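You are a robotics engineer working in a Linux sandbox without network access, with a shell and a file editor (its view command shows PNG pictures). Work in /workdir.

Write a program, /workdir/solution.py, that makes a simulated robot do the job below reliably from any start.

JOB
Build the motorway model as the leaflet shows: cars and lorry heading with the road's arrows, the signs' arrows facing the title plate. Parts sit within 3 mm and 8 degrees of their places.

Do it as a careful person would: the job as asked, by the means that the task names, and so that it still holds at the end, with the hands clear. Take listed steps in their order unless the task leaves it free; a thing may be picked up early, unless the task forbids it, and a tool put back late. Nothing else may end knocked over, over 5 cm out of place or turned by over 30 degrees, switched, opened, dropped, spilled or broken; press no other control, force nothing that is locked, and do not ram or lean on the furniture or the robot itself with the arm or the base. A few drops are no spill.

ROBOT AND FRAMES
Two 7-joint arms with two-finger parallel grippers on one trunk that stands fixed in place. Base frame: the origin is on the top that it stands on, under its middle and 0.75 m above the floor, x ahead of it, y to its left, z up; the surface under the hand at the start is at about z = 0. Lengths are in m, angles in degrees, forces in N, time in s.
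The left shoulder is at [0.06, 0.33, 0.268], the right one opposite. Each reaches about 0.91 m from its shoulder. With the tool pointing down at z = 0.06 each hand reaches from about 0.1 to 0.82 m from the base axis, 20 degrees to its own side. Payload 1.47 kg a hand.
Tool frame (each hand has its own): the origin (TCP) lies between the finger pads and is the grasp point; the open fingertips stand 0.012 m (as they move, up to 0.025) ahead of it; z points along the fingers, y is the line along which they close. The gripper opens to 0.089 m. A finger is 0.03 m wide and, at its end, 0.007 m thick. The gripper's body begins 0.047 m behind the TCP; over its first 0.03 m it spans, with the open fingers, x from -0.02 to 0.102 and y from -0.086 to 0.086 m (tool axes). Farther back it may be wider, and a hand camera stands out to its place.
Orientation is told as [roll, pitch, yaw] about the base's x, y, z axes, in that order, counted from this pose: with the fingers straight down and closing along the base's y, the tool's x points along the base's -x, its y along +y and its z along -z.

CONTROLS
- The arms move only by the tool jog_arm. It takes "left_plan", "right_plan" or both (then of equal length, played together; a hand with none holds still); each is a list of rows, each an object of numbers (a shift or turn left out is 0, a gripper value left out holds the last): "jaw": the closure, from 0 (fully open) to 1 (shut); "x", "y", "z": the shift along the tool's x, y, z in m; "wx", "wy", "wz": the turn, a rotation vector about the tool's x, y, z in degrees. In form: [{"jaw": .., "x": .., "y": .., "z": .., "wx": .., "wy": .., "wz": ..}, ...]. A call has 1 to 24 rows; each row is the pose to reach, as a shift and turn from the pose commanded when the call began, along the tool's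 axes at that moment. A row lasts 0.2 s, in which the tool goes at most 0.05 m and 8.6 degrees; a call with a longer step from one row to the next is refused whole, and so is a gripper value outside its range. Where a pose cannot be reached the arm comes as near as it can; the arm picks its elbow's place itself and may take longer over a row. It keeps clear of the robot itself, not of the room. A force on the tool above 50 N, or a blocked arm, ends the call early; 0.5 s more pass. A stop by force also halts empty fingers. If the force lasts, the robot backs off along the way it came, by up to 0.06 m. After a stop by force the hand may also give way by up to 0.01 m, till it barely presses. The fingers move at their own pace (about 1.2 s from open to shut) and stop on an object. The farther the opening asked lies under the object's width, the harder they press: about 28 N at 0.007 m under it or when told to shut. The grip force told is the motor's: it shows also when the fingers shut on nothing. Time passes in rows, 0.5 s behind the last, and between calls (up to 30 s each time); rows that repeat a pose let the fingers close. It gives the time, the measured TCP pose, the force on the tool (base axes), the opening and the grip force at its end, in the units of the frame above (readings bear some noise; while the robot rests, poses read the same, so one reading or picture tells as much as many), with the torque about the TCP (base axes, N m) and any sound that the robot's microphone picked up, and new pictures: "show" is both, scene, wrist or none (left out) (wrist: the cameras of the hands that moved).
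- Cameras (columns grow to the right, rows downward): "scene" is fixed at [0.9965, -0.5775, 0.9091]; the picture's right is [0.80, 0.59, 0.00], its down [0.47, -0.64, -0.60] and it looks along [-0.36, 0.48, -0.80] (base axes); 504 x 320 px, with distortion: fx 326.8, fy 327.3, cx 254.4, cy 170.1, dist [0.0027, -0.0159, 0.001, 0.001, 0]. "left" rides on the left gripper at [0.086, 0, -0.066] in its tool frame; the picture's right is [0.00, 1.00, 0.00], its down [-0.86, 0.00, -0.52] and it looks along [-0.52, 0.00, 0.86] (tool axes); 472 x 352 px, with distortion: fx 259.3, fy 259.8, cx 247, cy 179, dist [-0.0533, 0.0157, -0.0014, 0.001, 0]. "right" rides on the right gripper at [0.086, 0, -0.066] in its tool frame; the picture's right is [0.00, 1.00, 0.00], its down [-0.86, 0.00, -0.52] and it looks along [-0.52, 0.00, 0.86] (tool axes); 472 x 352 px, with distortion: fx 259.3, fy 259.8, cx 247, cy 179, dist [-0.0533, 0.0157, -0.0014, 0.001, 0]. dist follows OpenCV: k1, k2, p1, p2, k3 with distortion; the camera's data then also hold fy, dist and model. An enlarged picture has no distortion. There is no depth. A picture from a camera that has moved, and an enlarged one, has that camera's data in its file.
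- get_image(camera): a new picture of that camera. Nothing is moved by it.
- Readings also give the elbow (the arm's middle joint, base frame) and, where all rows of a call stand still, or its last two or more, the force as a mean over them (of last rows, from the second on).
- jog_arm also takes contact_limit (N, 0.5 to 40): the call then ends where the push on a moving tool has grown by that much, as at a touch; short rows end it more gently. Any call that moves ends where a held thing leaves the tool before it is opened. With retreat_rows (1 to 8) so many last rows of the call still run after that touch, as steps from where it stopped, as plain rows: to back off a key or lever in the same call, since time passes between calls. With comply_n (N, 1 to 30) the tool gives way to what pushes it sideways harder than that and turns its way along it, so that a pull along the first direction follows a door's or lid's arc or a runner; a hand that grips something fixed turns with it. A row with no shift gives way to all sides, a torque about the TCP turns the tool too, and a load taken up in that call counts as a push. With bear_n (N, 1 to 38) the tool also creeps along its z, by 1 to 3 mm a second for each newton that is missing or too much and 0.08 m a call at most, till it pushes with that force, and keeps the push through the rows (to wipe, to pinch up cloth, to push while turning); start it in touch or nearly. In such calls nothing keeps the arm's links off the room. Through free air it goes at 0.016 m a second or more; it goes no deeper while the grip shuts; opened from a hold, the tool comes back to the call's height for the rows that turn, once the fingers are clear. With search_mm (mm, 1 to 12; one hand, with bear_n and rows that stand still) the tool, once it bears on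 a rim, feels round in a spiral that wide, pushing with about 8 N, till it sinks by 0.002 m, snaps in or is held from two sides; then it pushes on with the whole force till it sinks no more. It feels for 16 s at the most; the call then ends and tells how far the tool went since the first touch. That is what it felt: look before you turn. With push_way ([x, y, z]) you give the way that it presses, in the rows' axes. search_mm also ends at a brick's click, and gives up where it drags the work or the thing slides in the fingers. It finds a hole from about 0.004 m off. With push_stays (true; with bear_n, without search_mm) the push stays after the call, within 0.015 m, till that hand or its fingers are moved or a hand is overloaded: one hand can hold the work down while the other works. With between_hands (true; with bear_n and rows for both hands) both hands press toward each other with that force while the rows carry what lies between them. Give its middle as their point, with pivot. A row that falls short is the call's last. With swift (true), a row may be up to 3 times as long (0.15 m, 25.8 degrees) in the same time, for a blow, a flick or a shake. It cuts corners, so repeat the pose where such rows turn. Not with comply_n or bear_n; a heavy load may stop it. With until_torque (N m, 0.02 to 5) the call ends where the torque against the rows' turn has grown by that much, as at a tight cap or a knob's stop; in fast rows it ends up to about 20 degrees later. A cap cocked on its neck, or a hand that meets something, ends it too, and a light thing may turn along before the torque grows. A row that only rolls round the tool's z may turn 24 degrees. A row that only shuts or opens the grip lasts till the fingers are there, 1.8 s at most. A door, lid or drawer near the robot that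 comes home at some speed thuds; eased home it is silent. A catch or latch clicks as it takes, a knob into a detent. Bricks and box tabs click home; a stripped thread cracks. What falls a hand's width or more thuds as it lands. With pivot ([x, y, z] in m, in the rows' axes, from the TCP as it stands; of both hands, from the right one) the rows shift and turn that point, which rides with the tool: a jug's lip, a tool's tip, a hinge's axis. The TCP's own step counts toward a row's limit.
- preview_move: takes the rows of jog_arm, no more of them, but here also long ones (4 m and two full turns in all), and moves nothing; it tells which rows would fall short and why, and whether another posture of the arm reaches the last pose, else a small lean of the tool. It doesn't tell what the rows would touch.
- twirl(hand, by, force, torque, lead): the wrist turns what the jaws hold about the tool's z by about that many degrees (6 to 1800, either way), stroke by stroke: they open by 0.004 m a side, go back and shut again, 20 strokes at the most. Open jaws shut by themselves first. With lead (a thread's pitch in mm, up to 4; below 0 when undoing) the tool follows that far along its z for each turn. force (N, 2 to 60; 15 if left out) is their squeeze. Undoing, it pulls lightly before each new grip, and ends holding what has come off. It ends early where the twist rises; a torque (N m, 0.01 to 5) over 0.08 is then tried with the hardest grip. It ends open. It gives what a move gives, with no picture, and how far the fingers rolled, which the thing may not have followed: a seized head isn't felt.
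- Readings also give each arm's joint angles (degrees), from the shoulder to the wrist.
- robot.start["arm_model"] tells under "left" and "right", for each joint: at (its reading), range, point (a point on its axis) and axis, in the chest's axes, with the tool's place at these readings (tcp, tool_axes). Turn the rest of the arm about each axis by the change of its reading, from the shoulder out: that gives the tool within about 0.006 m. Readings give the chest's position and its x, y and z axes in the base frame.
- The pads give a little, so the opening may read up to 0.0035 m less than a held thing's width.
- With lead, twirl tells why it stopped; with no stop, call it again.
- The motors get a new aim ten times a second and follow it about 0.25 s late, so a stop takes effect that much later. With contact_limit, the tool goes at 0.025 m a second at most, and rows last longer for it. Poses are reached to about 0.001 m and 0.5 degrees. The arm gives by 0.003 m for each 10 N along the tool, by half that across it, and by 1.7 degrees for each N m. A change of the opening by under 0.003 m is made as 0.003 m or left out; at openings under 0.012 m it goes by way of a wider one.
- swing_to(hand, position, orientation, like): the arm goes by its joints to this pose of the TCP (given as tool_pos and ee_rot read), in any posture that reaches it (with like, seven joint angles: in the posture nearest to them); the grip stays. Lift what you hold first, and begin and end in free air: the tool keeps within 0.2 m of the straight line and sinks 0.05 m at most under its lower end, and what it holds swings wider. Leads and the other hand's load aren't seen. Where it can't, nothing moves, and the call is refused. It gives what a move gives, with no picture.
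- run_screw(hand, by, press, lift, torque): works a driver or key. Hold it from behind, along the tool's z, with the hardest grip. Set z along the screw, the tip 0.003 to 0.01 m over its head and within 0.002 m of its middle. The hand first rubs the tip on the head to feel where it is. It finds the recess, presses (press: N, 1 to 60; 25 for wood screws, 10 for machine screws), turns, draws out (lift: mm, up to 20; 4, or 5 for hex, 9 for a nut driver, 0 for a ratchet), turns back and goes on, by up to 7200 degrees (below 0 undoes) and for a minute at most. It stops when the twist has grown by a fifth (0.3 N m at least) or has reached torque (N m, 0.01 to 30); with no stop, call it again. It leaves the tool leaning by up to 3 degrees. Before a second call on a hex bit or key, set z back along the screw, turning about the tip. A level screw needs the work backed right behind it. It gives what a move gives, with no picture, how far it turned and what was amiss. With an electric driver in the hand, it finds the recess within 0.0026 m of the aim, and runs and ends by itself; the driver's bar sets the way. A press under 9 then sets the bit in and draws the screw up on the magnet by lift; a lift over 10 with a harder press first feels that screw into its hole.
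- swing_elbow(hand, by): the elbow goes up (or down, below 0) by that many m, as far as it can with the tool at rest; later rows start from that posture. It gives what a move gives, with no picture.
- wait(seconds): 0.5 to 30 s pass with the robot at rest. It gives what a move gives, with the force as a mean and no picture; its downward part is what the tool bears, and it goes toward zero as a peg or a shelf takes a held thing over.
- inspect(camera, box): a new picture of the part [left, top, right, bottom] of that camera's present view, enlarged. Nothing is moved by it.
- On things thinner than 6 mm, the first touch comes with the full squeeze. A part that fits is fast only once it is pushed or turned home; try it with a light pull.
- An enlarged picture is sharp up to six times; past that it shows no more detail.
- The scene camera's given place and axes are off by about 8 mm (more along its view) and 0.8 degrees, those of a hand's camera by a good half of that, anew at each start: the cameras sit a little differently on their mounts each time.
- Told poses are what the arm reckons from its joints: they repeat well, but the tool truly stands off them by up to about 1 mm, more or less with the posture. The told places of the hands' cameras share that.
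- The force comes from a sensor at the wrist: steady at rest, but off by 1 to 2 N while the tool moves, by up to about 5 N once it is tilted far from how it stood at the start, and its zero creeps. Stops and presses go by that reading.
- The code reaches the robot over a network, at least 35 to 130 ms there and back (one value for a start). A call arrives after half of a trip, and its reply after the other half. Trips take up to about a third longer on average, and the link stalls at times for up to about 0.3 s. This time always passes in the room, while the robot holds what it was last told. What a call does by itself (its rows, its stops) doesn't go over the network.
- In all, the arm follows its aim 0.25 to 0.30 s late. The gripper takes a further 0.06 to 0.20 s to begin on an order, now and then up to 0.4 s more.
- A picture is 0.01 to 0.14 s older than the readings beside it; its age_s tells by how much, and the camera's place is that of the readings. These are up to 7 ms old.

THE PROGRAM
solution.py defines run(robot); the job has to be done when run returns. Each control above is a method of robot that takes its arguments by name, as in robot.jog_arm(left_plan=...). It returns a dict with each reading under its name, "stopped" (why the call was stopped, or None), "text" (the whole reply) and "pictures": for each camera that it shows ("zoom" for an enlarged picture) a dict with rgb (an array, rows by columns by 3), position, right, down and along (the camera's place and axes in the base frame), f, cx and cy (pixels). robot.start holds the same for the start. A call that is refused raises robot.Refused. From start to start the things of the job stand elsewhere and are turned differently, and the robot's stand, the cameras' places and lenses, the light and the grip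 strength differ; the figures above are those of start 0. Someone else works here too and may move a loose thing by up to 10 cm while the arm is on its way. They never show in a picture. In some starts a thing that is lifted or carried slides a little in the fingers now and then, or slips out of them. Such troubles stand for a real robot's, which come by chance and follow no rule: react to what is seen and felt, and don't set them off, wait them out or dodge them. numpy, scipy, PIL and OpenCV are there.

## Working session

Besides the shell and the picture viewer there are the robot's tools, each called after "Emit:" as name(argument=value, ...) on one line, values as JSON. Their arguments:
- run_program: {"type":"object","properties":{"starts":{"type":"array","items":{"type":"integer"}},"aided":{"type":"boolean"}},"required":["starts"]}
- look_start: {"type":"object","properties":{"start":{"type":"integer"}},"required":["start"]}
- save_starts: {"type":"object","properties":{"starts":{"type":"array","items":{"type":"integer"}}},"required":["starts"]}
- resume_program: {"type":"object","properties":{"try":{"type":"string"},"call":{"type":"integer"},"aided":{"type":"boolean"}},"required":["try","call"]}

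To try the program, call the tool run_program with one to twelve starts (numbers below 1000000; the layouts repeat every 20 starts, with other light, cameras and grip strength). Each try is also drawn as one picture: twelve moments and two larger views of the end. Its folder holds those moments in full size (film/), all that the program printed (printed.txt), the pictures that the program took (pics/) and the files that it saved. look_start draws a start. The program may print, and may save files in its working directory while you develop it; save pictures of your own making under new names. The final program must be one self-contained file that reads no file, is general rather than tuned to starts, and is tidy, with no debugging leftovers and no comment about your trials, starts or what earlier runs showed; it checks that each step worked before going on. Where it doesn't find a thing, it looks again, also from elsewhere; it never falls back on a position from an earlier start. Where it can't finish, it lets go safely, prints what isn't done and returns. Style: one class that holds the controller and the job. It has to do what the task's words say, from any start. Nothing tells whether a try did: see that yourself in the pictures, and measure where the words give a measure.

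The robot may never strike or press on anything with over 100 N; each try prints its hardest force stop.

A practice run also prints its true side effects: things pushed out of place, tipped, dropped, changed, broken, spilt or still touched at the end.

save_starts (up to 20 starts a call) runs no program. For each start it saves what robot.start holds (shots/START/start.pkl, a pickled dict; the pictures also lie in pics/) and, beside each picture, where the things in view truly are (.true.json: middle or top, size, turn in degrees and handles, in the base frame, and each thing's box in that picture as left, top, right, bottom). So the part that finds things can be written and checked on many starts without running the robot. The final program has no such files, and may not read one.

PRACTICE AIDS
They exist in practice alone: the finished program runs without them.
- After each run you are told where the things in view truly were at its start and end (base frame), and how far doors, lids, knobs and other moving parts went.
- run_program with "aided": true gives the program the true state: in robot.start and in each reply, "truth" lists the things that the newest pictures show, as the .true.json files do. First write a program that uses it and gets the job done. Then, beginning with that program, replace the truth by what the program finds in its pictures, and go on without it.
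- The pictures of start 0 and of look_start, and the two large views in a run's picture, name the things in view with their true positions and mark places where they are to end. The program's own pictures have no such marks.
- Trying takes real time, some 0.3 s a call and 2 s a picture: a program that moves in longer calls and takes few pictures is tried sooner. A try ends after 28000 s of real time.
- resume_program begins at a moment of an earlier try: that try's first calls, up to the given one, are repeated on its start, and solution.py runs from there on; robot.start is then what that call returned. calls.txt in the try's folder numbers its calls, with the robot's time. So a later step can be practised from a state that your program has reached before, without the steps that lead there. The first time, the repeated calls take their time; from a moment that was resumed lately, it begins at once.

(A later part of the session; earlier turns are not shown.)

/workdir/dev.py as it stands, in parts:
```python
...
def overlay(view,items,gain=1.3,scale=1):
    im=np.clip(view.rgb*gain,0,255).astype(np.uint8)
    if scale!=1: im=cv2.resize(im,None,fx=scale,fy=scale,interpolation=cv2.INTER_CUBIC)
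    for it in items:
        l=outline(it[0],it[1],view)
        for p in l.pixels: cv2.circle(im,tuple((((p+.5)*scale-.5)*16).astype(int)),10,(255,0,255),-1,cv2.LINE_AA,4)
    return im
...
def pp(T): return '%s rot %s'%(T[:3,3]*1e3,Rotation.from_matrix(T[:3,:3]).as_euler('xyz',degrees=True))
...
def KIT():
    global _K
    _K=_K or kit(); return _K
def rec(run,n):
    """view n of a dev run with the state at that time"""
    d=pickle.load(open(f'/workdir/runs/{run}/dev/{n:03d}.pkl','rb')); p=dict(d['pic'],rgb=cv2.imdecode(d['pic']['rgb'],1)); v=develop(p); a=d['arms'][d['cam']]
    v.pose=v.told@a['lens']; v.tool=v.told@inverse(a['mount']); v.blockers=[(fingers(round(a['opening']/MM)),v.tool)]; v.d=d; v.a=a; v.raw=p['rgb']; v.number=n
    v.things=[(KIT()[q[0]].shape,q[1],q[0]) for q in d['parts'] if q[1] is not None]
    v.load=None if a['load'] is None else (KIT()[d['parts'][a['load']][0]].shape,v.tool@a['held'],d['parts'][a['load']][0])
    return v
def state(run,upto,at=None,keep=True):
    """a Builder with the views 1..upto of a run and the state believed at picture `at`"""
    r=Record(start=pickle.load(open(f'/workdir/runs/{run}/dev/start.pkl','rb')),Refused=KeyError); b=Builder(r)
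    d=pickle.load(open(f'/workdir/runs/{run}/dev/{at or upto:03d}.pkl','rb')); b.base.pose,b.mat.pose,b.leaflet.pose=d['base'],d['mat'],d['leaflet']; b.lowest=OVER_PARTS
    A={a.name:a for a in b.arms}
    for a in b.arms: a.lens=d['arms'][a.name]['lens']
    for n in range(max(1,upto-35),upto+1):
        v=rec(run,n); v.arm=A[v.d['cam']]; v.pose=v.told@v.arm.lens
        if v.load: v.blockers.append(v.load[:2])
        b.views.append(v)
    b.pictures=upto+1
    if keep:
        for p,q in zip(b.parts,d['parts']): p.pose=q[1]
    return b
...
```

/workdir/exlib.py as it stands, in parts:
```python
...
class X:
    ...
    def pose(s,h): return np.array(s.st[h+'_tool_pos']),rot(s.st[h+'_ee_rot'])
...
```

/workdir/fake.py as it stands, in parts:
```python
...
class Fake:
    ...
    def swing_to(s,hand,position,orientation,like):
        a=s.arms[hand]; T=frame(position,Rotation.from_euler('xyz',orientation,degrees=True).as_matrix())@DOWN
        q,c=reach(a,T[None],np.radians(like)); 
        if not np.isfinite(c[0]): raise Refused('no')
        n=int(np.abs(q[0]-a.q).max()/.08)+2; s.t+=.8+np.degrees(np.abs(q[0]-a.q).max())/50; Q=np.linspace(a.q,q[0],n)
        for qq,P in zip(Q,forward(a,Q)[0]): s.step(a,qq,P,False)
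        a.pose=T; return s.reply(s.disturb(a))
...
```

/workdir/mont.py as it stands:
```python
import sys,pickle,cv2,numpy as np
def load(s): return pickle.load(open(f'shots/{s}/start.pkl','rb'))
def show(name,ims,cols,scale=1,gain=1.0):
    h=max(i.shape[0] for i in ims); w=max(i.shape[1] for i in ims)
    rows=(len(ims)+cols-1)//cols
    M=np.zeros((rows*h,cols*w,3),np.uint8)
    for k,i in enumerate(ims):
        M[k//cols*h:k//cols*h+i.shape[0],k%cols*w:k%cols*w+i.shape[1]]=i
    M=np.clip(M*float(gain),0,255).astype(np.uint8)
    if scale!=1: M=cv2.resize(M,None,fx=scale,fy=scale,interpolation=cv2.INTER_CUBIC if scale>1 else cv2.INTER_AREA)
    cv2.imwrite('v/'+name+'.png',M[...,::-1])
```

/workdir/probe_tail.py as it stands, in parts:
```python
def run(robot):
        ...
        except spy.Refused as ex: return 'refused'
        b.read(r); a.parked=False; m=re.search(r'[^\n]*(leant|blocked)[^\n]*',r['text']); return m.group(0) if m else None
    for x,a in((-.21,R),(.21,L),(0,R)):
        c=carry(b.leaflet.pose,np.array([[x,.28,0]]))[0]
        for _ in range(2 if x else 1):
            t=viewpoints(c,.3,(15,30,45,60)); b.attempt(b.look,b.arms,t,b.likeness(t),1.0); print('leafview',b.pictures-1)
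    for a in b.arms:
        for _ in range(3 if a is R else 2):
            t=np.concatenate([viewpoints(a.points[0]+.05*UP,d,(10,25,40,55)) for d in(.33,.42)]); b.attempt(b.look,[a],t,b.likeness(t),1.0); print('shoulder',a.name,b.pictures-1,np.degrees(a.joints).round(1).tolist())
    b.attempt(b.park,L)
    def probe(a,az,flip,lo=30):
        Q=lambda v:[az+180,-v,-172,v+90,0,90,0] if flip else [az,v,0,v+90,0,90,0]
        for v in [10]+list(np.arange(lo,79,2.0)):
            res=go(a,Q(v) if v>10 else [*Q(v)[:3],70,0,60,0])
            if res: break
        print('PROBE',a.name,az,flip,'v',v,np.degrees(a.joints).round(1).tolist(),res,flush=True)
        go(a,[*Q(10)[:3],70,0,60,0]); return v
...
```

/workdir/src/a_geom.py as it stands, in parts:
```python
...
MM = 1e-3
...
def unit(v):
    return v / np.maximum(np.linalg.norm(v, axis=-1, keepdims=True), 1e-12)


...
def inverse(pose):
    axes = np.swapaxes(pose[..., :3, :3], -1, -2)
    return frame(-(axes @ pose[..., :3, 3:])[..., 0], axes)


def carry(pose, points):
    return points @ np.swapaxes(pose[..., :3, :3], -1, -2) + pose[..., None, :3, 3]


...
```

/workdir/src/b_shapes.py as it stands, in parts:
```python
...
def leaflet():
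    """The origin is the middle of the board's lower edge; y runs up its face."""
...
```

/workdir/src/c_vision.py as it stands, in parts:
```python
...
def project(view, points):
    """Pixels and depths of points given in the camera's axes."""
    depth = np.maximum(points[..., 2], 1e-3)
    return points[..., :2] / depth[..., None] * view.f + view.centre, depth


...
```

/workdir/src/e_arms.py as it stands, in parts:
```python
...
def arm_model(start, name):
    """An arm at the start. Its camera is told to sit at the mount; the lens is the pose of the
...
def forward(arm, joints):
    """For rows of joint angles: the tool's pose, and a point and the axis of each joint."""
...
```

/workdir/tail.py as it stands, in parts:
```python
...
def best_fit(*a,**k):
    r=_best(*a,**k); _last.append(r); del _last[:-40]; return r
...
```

```bash
cd /workdir; for r in 008_start4 008_start19; do grep -E 'PROBE|leaf|shoulder|Setback' runs/$r/printed.txt | cut -c1-170; grep -B1 leant runs/$r/dev_calls.txt | grep -oE ' q \[[^]]*\]|the [a-z ]* leant[^|]*' | paste - - | head -20; done; python3 - <<'E'
from dev import *
import re
ims=[]
for run in('008_start4','008_start19'):
    for l in open(f'runs/{run}/printed.txt'):
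        if l.startswith('shoulder'):
            n=int(l.split()[2]); v=rec(run,n); im=np.clip(v.raw*1.3,0,255).astype(np.uint8); cv2.putText(im,run[4:]+' '+l[9:17],(5,15),0,.5,(255,255,0)); ims.append(im)
show('a',ims,4)
E
```

```text
 leaf 0.54 (333.7 -346.3 2.0 | 60.0 0.0 90.8) mat (521.8 -315.1 6.0 | 0.0 0.0 -0.1)
leaf (329.1 -351.3 2.0 | 60.0 0.0 90.7)
leafview 10
leafview 11
leafview 12
leafview 13
leafview 14
shoulder left 15 [-3.1, -7.3, 2.6, 69.5, 0.1, 144.8, -0.4]
Setback: the left arm did not get there: stopped (left hand): the arm was blocked (forearm on something outside); the commanded pose is now the measured one
shoulder left 15 [-114.5, -7.5, -0.6, 69.8, 0.1, 144.7, 0.5]
shoulder right 16 [-88.1, -40.0, -0.7, 96.1, -0.1, 136.2, 1.2]
shoulder right 17 [14.4, -27.1, 0.3, 97.3, 0.0, 136.9, -0.3]
shoulder right 18 [129.7, -20.0, 2.9, 67.3, 0.5, 144.7, -2.0]
PROBE right 20 0 v 46.0 [19.9, 22.5, 0.2, 125.0, -0.3, 79.3, -0.5] refused
PROBE right 0 0 v 46.0 [-0.5, 23.3, 0.2, 123.5, 0.5, 81.8, -0.1] refused
PROBE right -12 0 v 46.0 [-11.1, 21.6, -0.9, 126.6, 0.3, 81.0, -0.3] refused
PROBE right -24 0 v 46.0 [-21.7, 27.6, -0.9, 121.4, -1.8, 87.1, -0.4] refused
PROBE right -36 0 v 46.0 [-31.3, 30.4, -2.7, 116.7, -3.2, 91.9, 1.6] refused
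PROBE right -48 0 v 30.0 [-48.7, 29.8, 0.2, 118.3, 1.0, 90.7, -1.0] the right upper arm leant on something, up to 9 N
PROBE right -36 1 v 52.0 [135.2, -10.5, -161.3, 69.8, -2.9, 60.2, 1.4] refused
PROBE right -20 1 v 52.0 [152.5, -10.6, -162.6, 69.5, -3.1, 60.4, 1.6] refused
PROBE right -50 1 v 52.0 [120.9, -10.6, -161.3, 69.4, -2.5, 60.5, 0.9] refused
 q [-114.5, -7.5, -0.6, 69.8, 0.1, 144.7, 0.5]	the left forearm leant on something, up to 51 N 
 q [-46.2, -30.7, -0.9, 112.1, -0.5, 98.7, 13.2]	the left forearm leant on something, up to 13 N 
 q [-48.7, 29.8, 0.2, 118.3, 1.0, 90.7, -1.0]	the right upper arm leant on something, up to 9 N 
 q [-48.1, 30.3, -0.2, 116.6, 0.9, 90.7, -1.1]	the right upper arm leant on something, up to 9 N 
 leaf 0.53 (272.9 -47.4 2.0 | 60.0 0.0 88.8) mat (466.2 -41.1 6.0 | 0.0 0.0 -0.5)
leaf (272.9 -45.8 2.0 | 60.0 0.0 88.9)
leafview 10
Setback: the left arm did not get there: it fell short
leafview 10
leafview 11
leafview 12
leafview 13
shoulder left 14 [-43.4, -27.3, -1.1, 97.4, -0.1, 136.9, 0.7]
shoulder left 15 [-143.8, -19.9, -3.4, 67.2, -0.8, 144.7, 2.3]
shoulder right 16 [-14.6, -40.0, 0.0, 96.1, 0.0, 136.0, 0.5]
shoulder right 17 [108.3, -7.3, -2.9, 69.4, 0.1, 144.9, 0.5]
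shoulder right 18 [-129.7, -19.8, -2.8, 67.2, -0.7, 144.8, 2.4]
PROBE right 45 0 v 46.0 [43.8, 21.8, 1.4, 125.5, -0.7, 78.6, 0.5] refused
PROBE right 30 0 v 46.0 [28.3, 17.8, 1.7, 132.6, -0.4, 78.9, 0.9] refused
PROBE right 15 0 v 46.0 [14.5, 20.6, -0.7, 128.1, 0.3, 81.1, 0.4] refused
PROBE right 5 0 v 46.0 [2.5, 21.8, -1.4, 130.9, 1.4, 80.8, 0.2] refused
PROBE right -5 0 v 46.0 [-4.5, 22.6, -0.5, 129.2, 0.3, 82.0, -0.2] refused
PROBE right -15 0 v 46.0 [-12.9, 19.1, -1.5, 133.7, 0.1, 81.7, -0.1] refused
PROBE right -25 0 v 46.0 [-24.1, 24.3, -0.9, 126.9, 0.6, 84.7, -0.3] refused
PROBE right -35 0 v 46.0 [-33.7, 23.8, -1.4, 129.0, 0.6, 82.3, -0.4] refused
PROBE right -36 1 v 52.0 [134.2, -10.5, -160.1, 69.9, -3.5, 60.0, 1.6] refused
PROBE right -20 1 v 52.0 [151.9, -10.4, -162.1, 70.0, -2.8, 60.0, 1.3] refused
PROBE right -8 1 v 52.0 [147.4, -12.1, -141.9, 69.9, -9.0, 60.3, 4.3] refused
PROBE left 50 0 v 50.0 [47.9, 10.0, 2.6, 69.9, -1.1, 60.1, 0.7] refused
PROBE left 35 0 v 50.0 [38.1, 10.2, -3.5, 69.6, 0.8, 60.3, -0.3] refused
```

View /workdir/v/a.png

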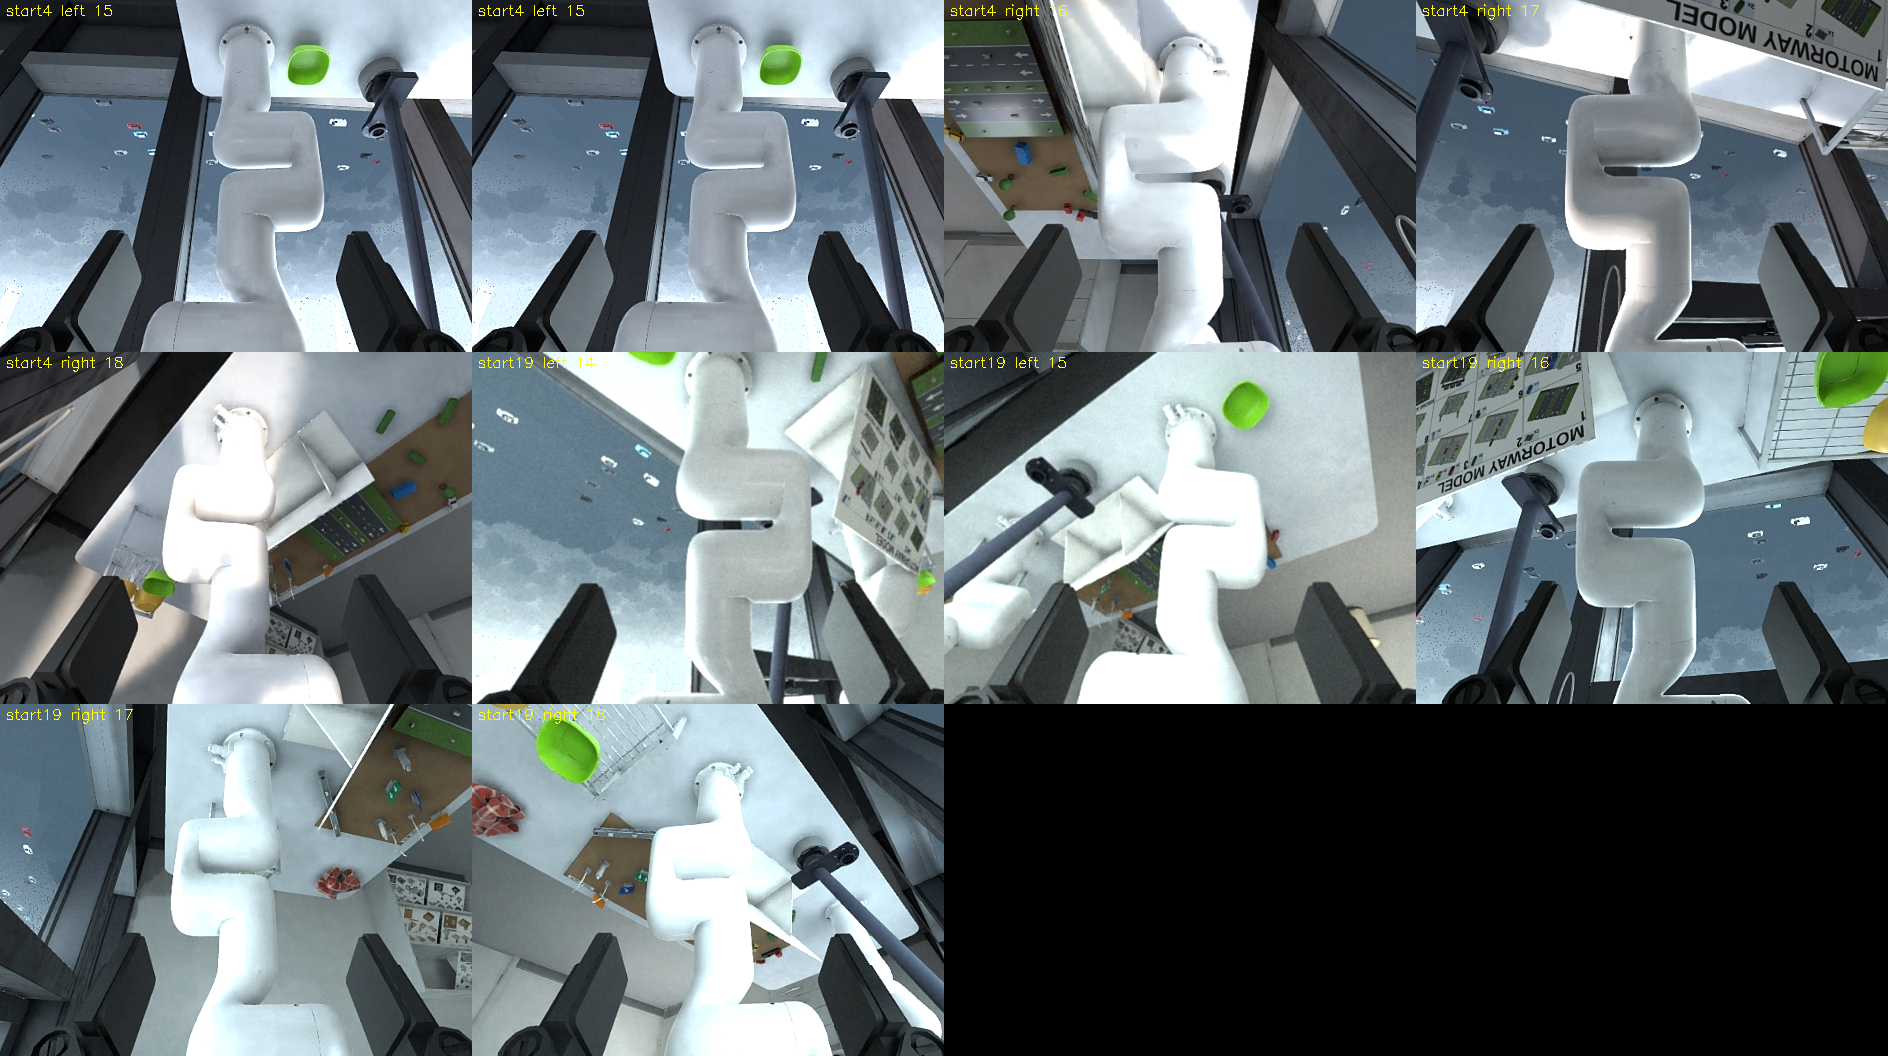

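```bash
cd /workdir; cat > t_sh.py <<'E'
from dev import *
import re
ims=[]
for run,n in(('008_start4',17),('008_start4',16),('008_start19',16),('008_start19',14)):
    l=[l for l in open(f'runs/{run}/printed.txt') if l.startswith('shoulder') and int(l.split()[2])==n][0]; h=l.split()[1]; q=np.radians(eval(l[l.index('['):]))
    st=pickle.load(open(f'runs/{run}/dev/start.pkl','rb')); a=arm_model(st,h); v=rec(run,n); T,p,ax=forward(a,q[None]); up=unit(p[0,2]-p[0,1]); lat=ax[0,1]*(1 if h=='right' else -1)
    s,t=np.meshgrid(np.arange(330,-120,-1.),np.arange(-120,170,1.),indexing='ij'); P=p[0,1]+s[...,None]*MM*up+t[...,None]*MM*lat
    u=project(v,carry(inverse(v.pose),P.reshape(-1,3)))[0].reshape(*s.shape,2).astype(np.float32); im=cv2.remap(np.clip(v.rgb,0,255).astype(np.uint8),u,None,cv2.INTER_LINEAR); im=cv2.resize(im,None,fx=1.6,fy=1.6)
    for x in range(-100,170,50): cv2.line(im,(int((x+120)*1.6),0),(int((x+120)*1.6),999),(255,0,0) if x else (255,255,0),1)
    for x in range(-100,330,50): cv2.line(im,(0,int((330-x)*1.6)),(999,int((330-x)*1.6)),(255,0,0) if x else (255,255,0),1)
    ims.append(im); print(run,n,(v.pose[:3,3]-p[0,1])@np.array([up,lat,np.cross(ax[0,1],up)]).T)
show('a',ims,4)
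for run,ns in(('008_start4',range(1,15)),('008_start19',range(1,14))):
    V=[rec(run,n) for n in ns]; lens=rec(run,14).d['arms']
    for v in V: v.pose=v.told@lens[v.d['cam']]['lens']
    S=leaflet(); L=V[-1].d['leaflet']; print(run,pp(L))
    for vs in(V[:9],V[9:],V):
        f=best_fit(S,[L],vs,(10,10,5),(3,1,3),(8,5,3,2,1)); print(' ',pp(f.pose),'%.2f'%f.score,carry(f.pose,np.array([[-.21,.302,0],[.21,.302,0]])).ravel())
    show('b'+run[-1],[overlay(v,[(S,f.pose)],1) for v in V[9:]+V[:1]],3)
E
python3 t_sh.py
```

```text
008_start4 17 [0.095 0.002 0.344]
008_start4 16 [ 0.101 -0.007  0.351]
008_start19 16 [0.096 0.003 0.36 ]
008_start19 14 [ 0.09  -0.007  0.344]
008_start4 [ 329.051 -351.325    2.   ] rot [60.     0.    90.739]
  [ 326.683 -352.908    6.564] rot [61.143 -0.271 90.335] 0.48 [ 0.182 -0.565  0.27   0.18  -0.145  0.272]
  [ 329.746 -352.104    2.319] rot [60.011  0.189 90.513] 0.28 [ 0.181 -0.563  0.265  0.177 -0.143  0.263]
  [ 328.987 -352.003    3.326] rot [60.237 -0.108 90.413] 0.33 [ 0.181 -0.564  0.265  0.178 -0.144  0.266]
008_start19 [272.915 -45.843   2.   ] rot [60.     0.    88.874]
  [272.65  -45.846   4.489] rot [60.42   0.216 88.954] 0.39 [ 0.12  -0.252  0.268  0.127  0.168  0.266]
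  [274.13  -50.349   1.29 ] rot [60.118 -0.037 88.324] 0.12 [ 0.118 -0.256  0.263  0.13   0.164  0.263]
  [272.64  -45.841   4.457] rot [60.449  0.295 88.987] 0.27 [ 0.12  -0.252  0.268  0.127  0.168  0.266]
```

View /workdir/v/a.png

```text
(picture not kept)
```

View /workdir/v/b4.png

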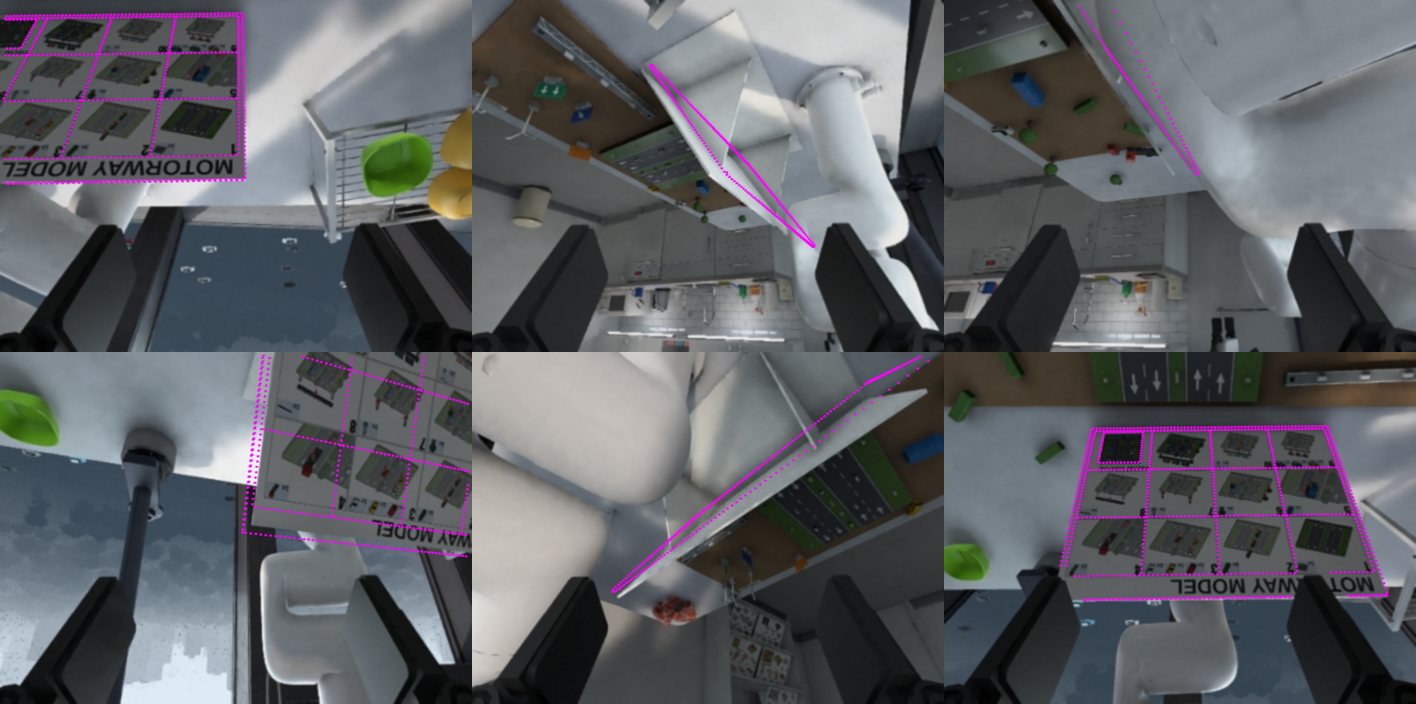

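```bash
cd /workdir
python3 - <<'E'
from dev import *
ims=[]
for run,n in(('008_start4',10),('008_start19',16),('008_start19',18),('008_start19',12),('008_start19',11),('008_start19',1)):
    v=rec(run,n); im=cv2.resize(np.clip(v.rgb*1.1,0,255).astype(np.uint8),None,fx=1.35,fy=1.35); cv2.putText(im,run[4:]+' %d'%n,(5,15),0,.5,(255,255,0))
    sy=-.3 if run[-1]=='4' else -.05; sx=-.05*(run[-1]=='9')
    for z,c in((0,(255,0,0)),(.1,(255,255,0)),(.2,(0,255,0)),(.3,(0,0,255))):
        u=project(v,carry(inverse(v.pose),np.array([[.27+sx,-.45+sy,z],[.05+sx,-.45+sy,z]])))[0]*1.35
        for p in u: cv2.circle(im,tuple(p.astype(int).tolist()),3,c,-1)
    ims.append(im)
show('a',ims,3)
E
```

```text
(no output)
```

View /workdir/v/a.png

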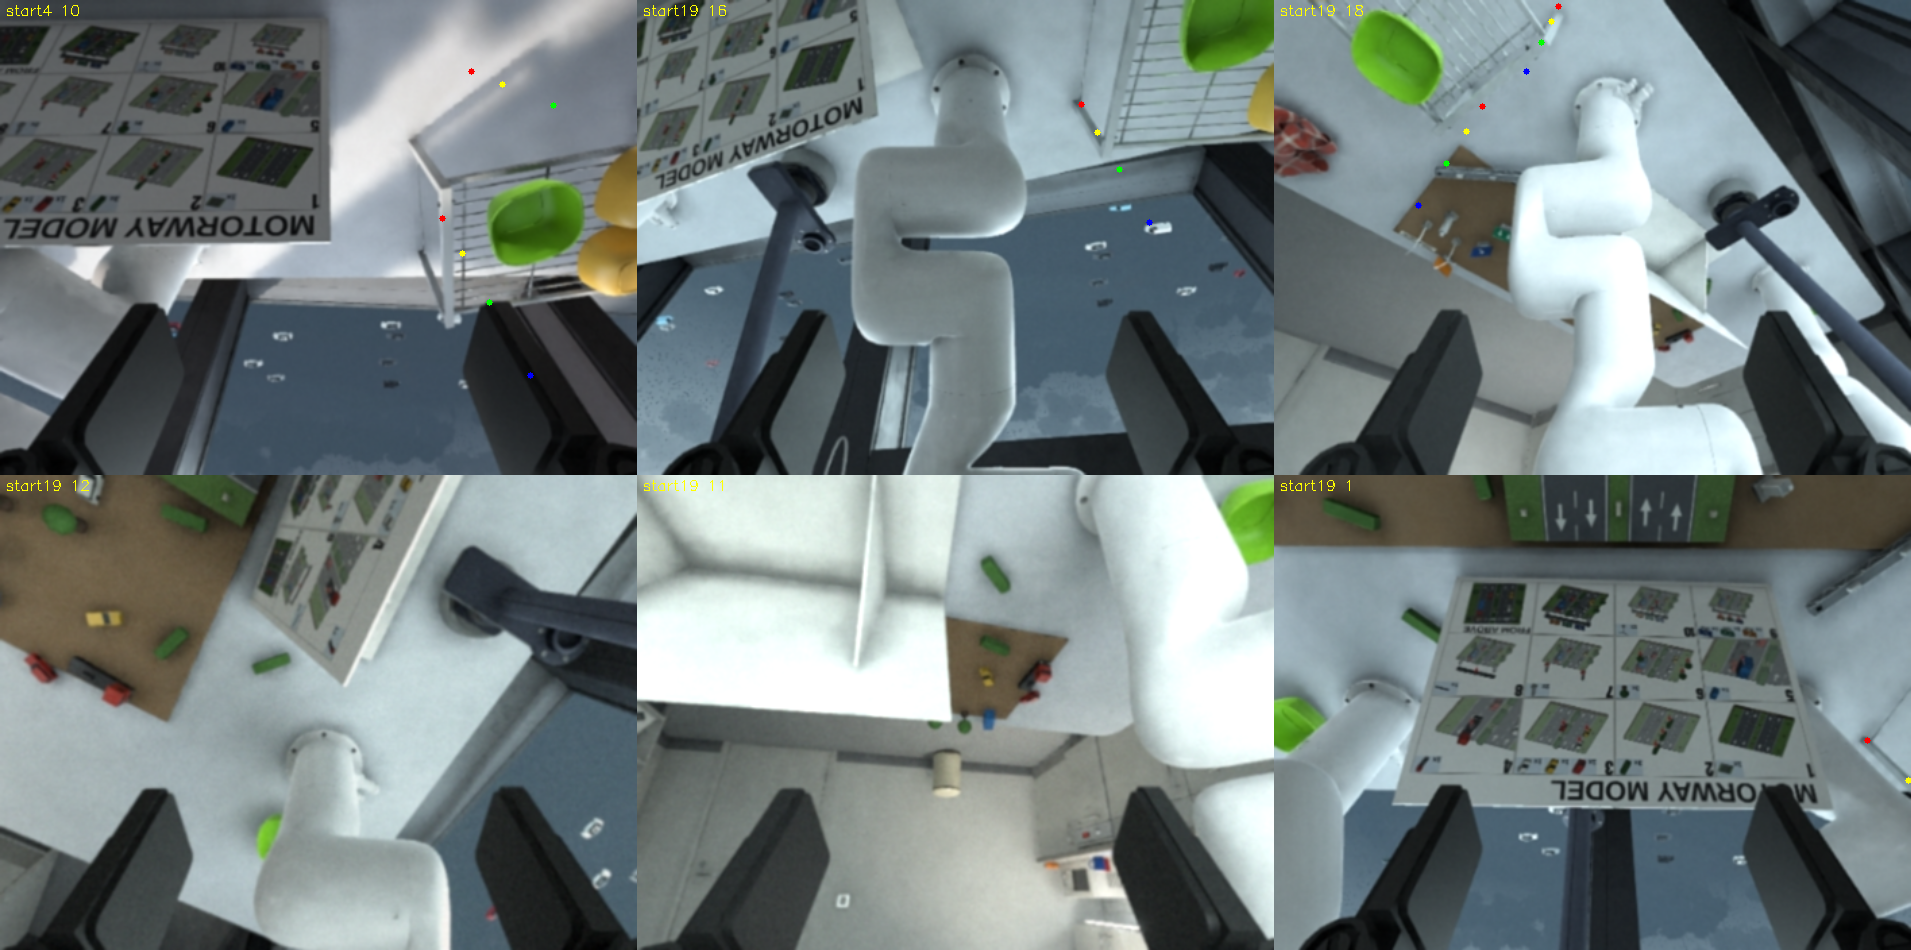

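```bash
cd /workdir; grep -n -E 'plan|recheck|load|seat|Setback' runs/007_start3/printed.txt | cut -c1-130 | tail -42; cat t_beam.py | head -30; python3 - <<'E'
from dev import *
import re
ims=[]
for n in range(1,70):
    try: v=rec('007_start3',n)
    except FileNotFoundError: break
    if v.load and v.load[2]=='beam': print(n,'load')
    for t in v.things:
        if t[2]=='beam' and np.linalg.norm(t[1][:3,3]-v.pose[:3,3])<.25: print(n,'near')
E
```

```text
58: recheck 0.65 (0.1 0.2 0.4 | -0.0 -0.0 0.6)
59: load w12.0 firm 0.58 slid 0.63 (-1.1 0.1 -1.5 | -0.1 -0.1 -0.0)
62: recheck 0.66 (0.4 -0.4 0.6 | 0.4 0.2 0.1)
63: seat 0.66 (3.0 -2.2 0.7 | 0.2 -0.0 0.2)
64:Setback: the post sits 4.0 mm and 0 degrees off
66:t331 p50 plan post right cost 0.2 w12 tilt 0>0  0.2s
67: recheck 0.62 (0.4 0.1 0.5 | -0.1 -0.1 0.2)
68: load w12.0 firm 0.68 slid 0.69 (0.1 0.2 -0.0 | 0.0 -0.1 0.0)
72: recheck 0.68 (-0.1 -0.3 0.6 | 0.3 0.2 -0.7)
73: seat 0.68 (3.3 -2.3 1.0 | 0.1 -0.1 -0.5)
74:Setback: the post sits 4.5 mm and 0 degrees off
76:t356 p53 plan post right cost 0.2 w12 tilt 0>0  0.3s
77: recheck 0.67 (0.4 -0.1 0.7 | 0.1 0.1 0.3)
78: load w12.0 firm 0.63 slid 0.64 (0.6 0.1 -0.4 | -0.0 0.7 -0.0)
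82: recheck 0.69 (-0.5 -0.1 0.6 | 0.3 0.5 -0.6)
83: seat 0.69 (2.7 -1.6 1.3 | 0.0 -0.0 -0.2)
84:Setback: the post sits 3.8 mm and 0 degrees off
86:t380 p56 plan post right cost 0.2 w12 tilt 0>0  0.3s
87: recheck 0.67 (-0.0 -0.1 0.4 | 0.1 0.1 0.4)
88: load w12.0 firm 0.64 slid 0.64 (0.5 0.2 -0.3 | 0.1 0.5 0.0)
92: recheck 0.68 (-0.6 -0.4 0.4 | 0.2 0.7 -0.3)
93: seat 0.68 (3.1 -2.5 1.8 | 0.1 0.1 -0.3)
94:Setback: the post sits 4.7 mm and 0 degrees off
96:t406 p59 plan post right cost 0.2 w12 tilt 0>0  0.3s
97: recheck 0.66 (0.1 -0.1 0.1 | 0.0 -0.0 0.2)
98: load w12.0 firm 0.58 slid 0.66 (-0.3 0.1 -1.6 | -0.0 0.1 -0.0)
103: seat 0.65 (0.9 -1.2 0.5 | 0.3 -0.1 -0.2)
105:t445 p62 plan post right cost 14.4 w12 tilt 9>8 STAGE (407.2 -147.1 18.6 | 180.0 84.0 60.0) 0.5s
106: recheck 0.66 (-0.1 -0.1 -0.3 | -0.3 -0.3 0.6)
107: load w12.0 firm 0.59 slid 0.65 (-1.4 -0.1 -1.7 | -0.2 0.7 -0.4)
109: recheck 0.70 (-0.1 0.5 -0.1 | 0.1 -0.4 -0.4)
111:t470 p65 plan post left cost 8.8 w12 tilt 35>59  0.1s
112: recheck 0.68 (0.5 -1.0 2.9 | 0.2 0.1 0.6)
113: load w12.0 firm 0.49 slid 0.50 (0.9 -0.2 0.6 | 0.1 -0.1 0.0)
118: seat 0.63 (0.4 0.5 1.2 | -0.1 -0.2 -0.2)
121:t506 p68 plan beam right cost 1.7 w16 tilt 3>0  0.4s
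122: recheck 0.53 (1.7 -2.7 0.2 | -4.6 -5.7 1.5)
123: load w14.7 firm 0.37 slid 0.42 (1.2 -0.1 0.3 | 0.0 2.8 0.3)
125: load w14.7 firm 0.40 slid 0.40 (0.0 -0.0 0.0 | -0.1 -0.0 0.0)
129: recheck 0.51 (-1.5 -0.5 -0.1 | -4.2 0.5 0.0)
130: seat 0.51 (0.8 -2.8 0.1 | -4.6 -0.1 0.0)
131:Setback: the beam sits 2.6 mm and 3 degrees off
from dev import *
S=KIT()['beam'].shape; ims=[]
def crop(v,P,s=3,pad=12,raw=True,S=S):
    u=project(v,carry(inverse(v.pose)@P,S.corners))[0]; lo=np.maximum(u.min(0)-pad,0).astype(int); hi=np.minimum(u.max(0)+pad,v.rgb.shape[1::-1]).astype(int)
    im=overlay(v,[] if raw else [(S,P)],1.4,s); return im[lo[1]*s:hi[1]*s,lo[0]*s:hi[0]*s]
if __name__=='__main__':
  for run in ('007_start3','007_start5'):
    P=[q[1] for q in rec(run,34).d['parts'] if q[0]=='beam'][0]; R=[]
    for n in range(1,68 if run[-1]=='3' else 40):
        v=rec(run,n); l=outline(S,P,v)
        if len(l.index)>300: R.append((np.median(l.gain)*len(l.index)**.5,n,len(l.index),round(appraise(S,P,[v]).score,2)))
    R.sort(reverse=True); print(run,[(r[1],r[2],r[3]) for r in R])
    for r in R[:2]: ims.append(crop(rec(run,r[1]),P))
  ims.append(cv2.resize(rec('007_start3',71).raw[:,190:330],None,fx=2.2,fy=2.2,interpolation=cv2.INTER_CUBIC)); ims.append(cv2.resize(rec('007_start3',68).raw[:,190:330],None,fx=2.2,fy=2.2,interpolation=cv2.INTER_CUBIC))
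  print([i.shape for i in ims]); show('a',ims[:4],2); show('b',ims[4:],2)
62 near
65 near
68 near
69 load
```

```bash
cd /workdir; python3 - <<'E'
from dev import *
S=KIT()['beam'].shape
v=rec('007_start3',68); P=[t[1] for t in v.things if t[2]=='beam'][0]
w=rec('007_start3',70); z=rec('007_start3',71)
ims=[cv2.resize(np.clip(x.raw[:,150:370]*1.2,0,255).astype(np.uint8),None,fx=2.7,fy=2.7,interpolation=cv2.INTER_CUBIC) for x in(v,w,z)]
show('a',ims,3)
v=rec('008_start4',11); w=rec('008_start19',1); x=rec('008_start4',1)
show('b',[cv2.resize(v.raw[0:140,40:220],None,fx=4,fy=4,interpolation=cv2.INTER_CUBIC),cv2.resize(x.raw[0:140,292:472],None,fx=4,fy=4,interpolation=cv2.INTER_CUBIC)],2,1,1.5)
E
```

```text
(no output)
```

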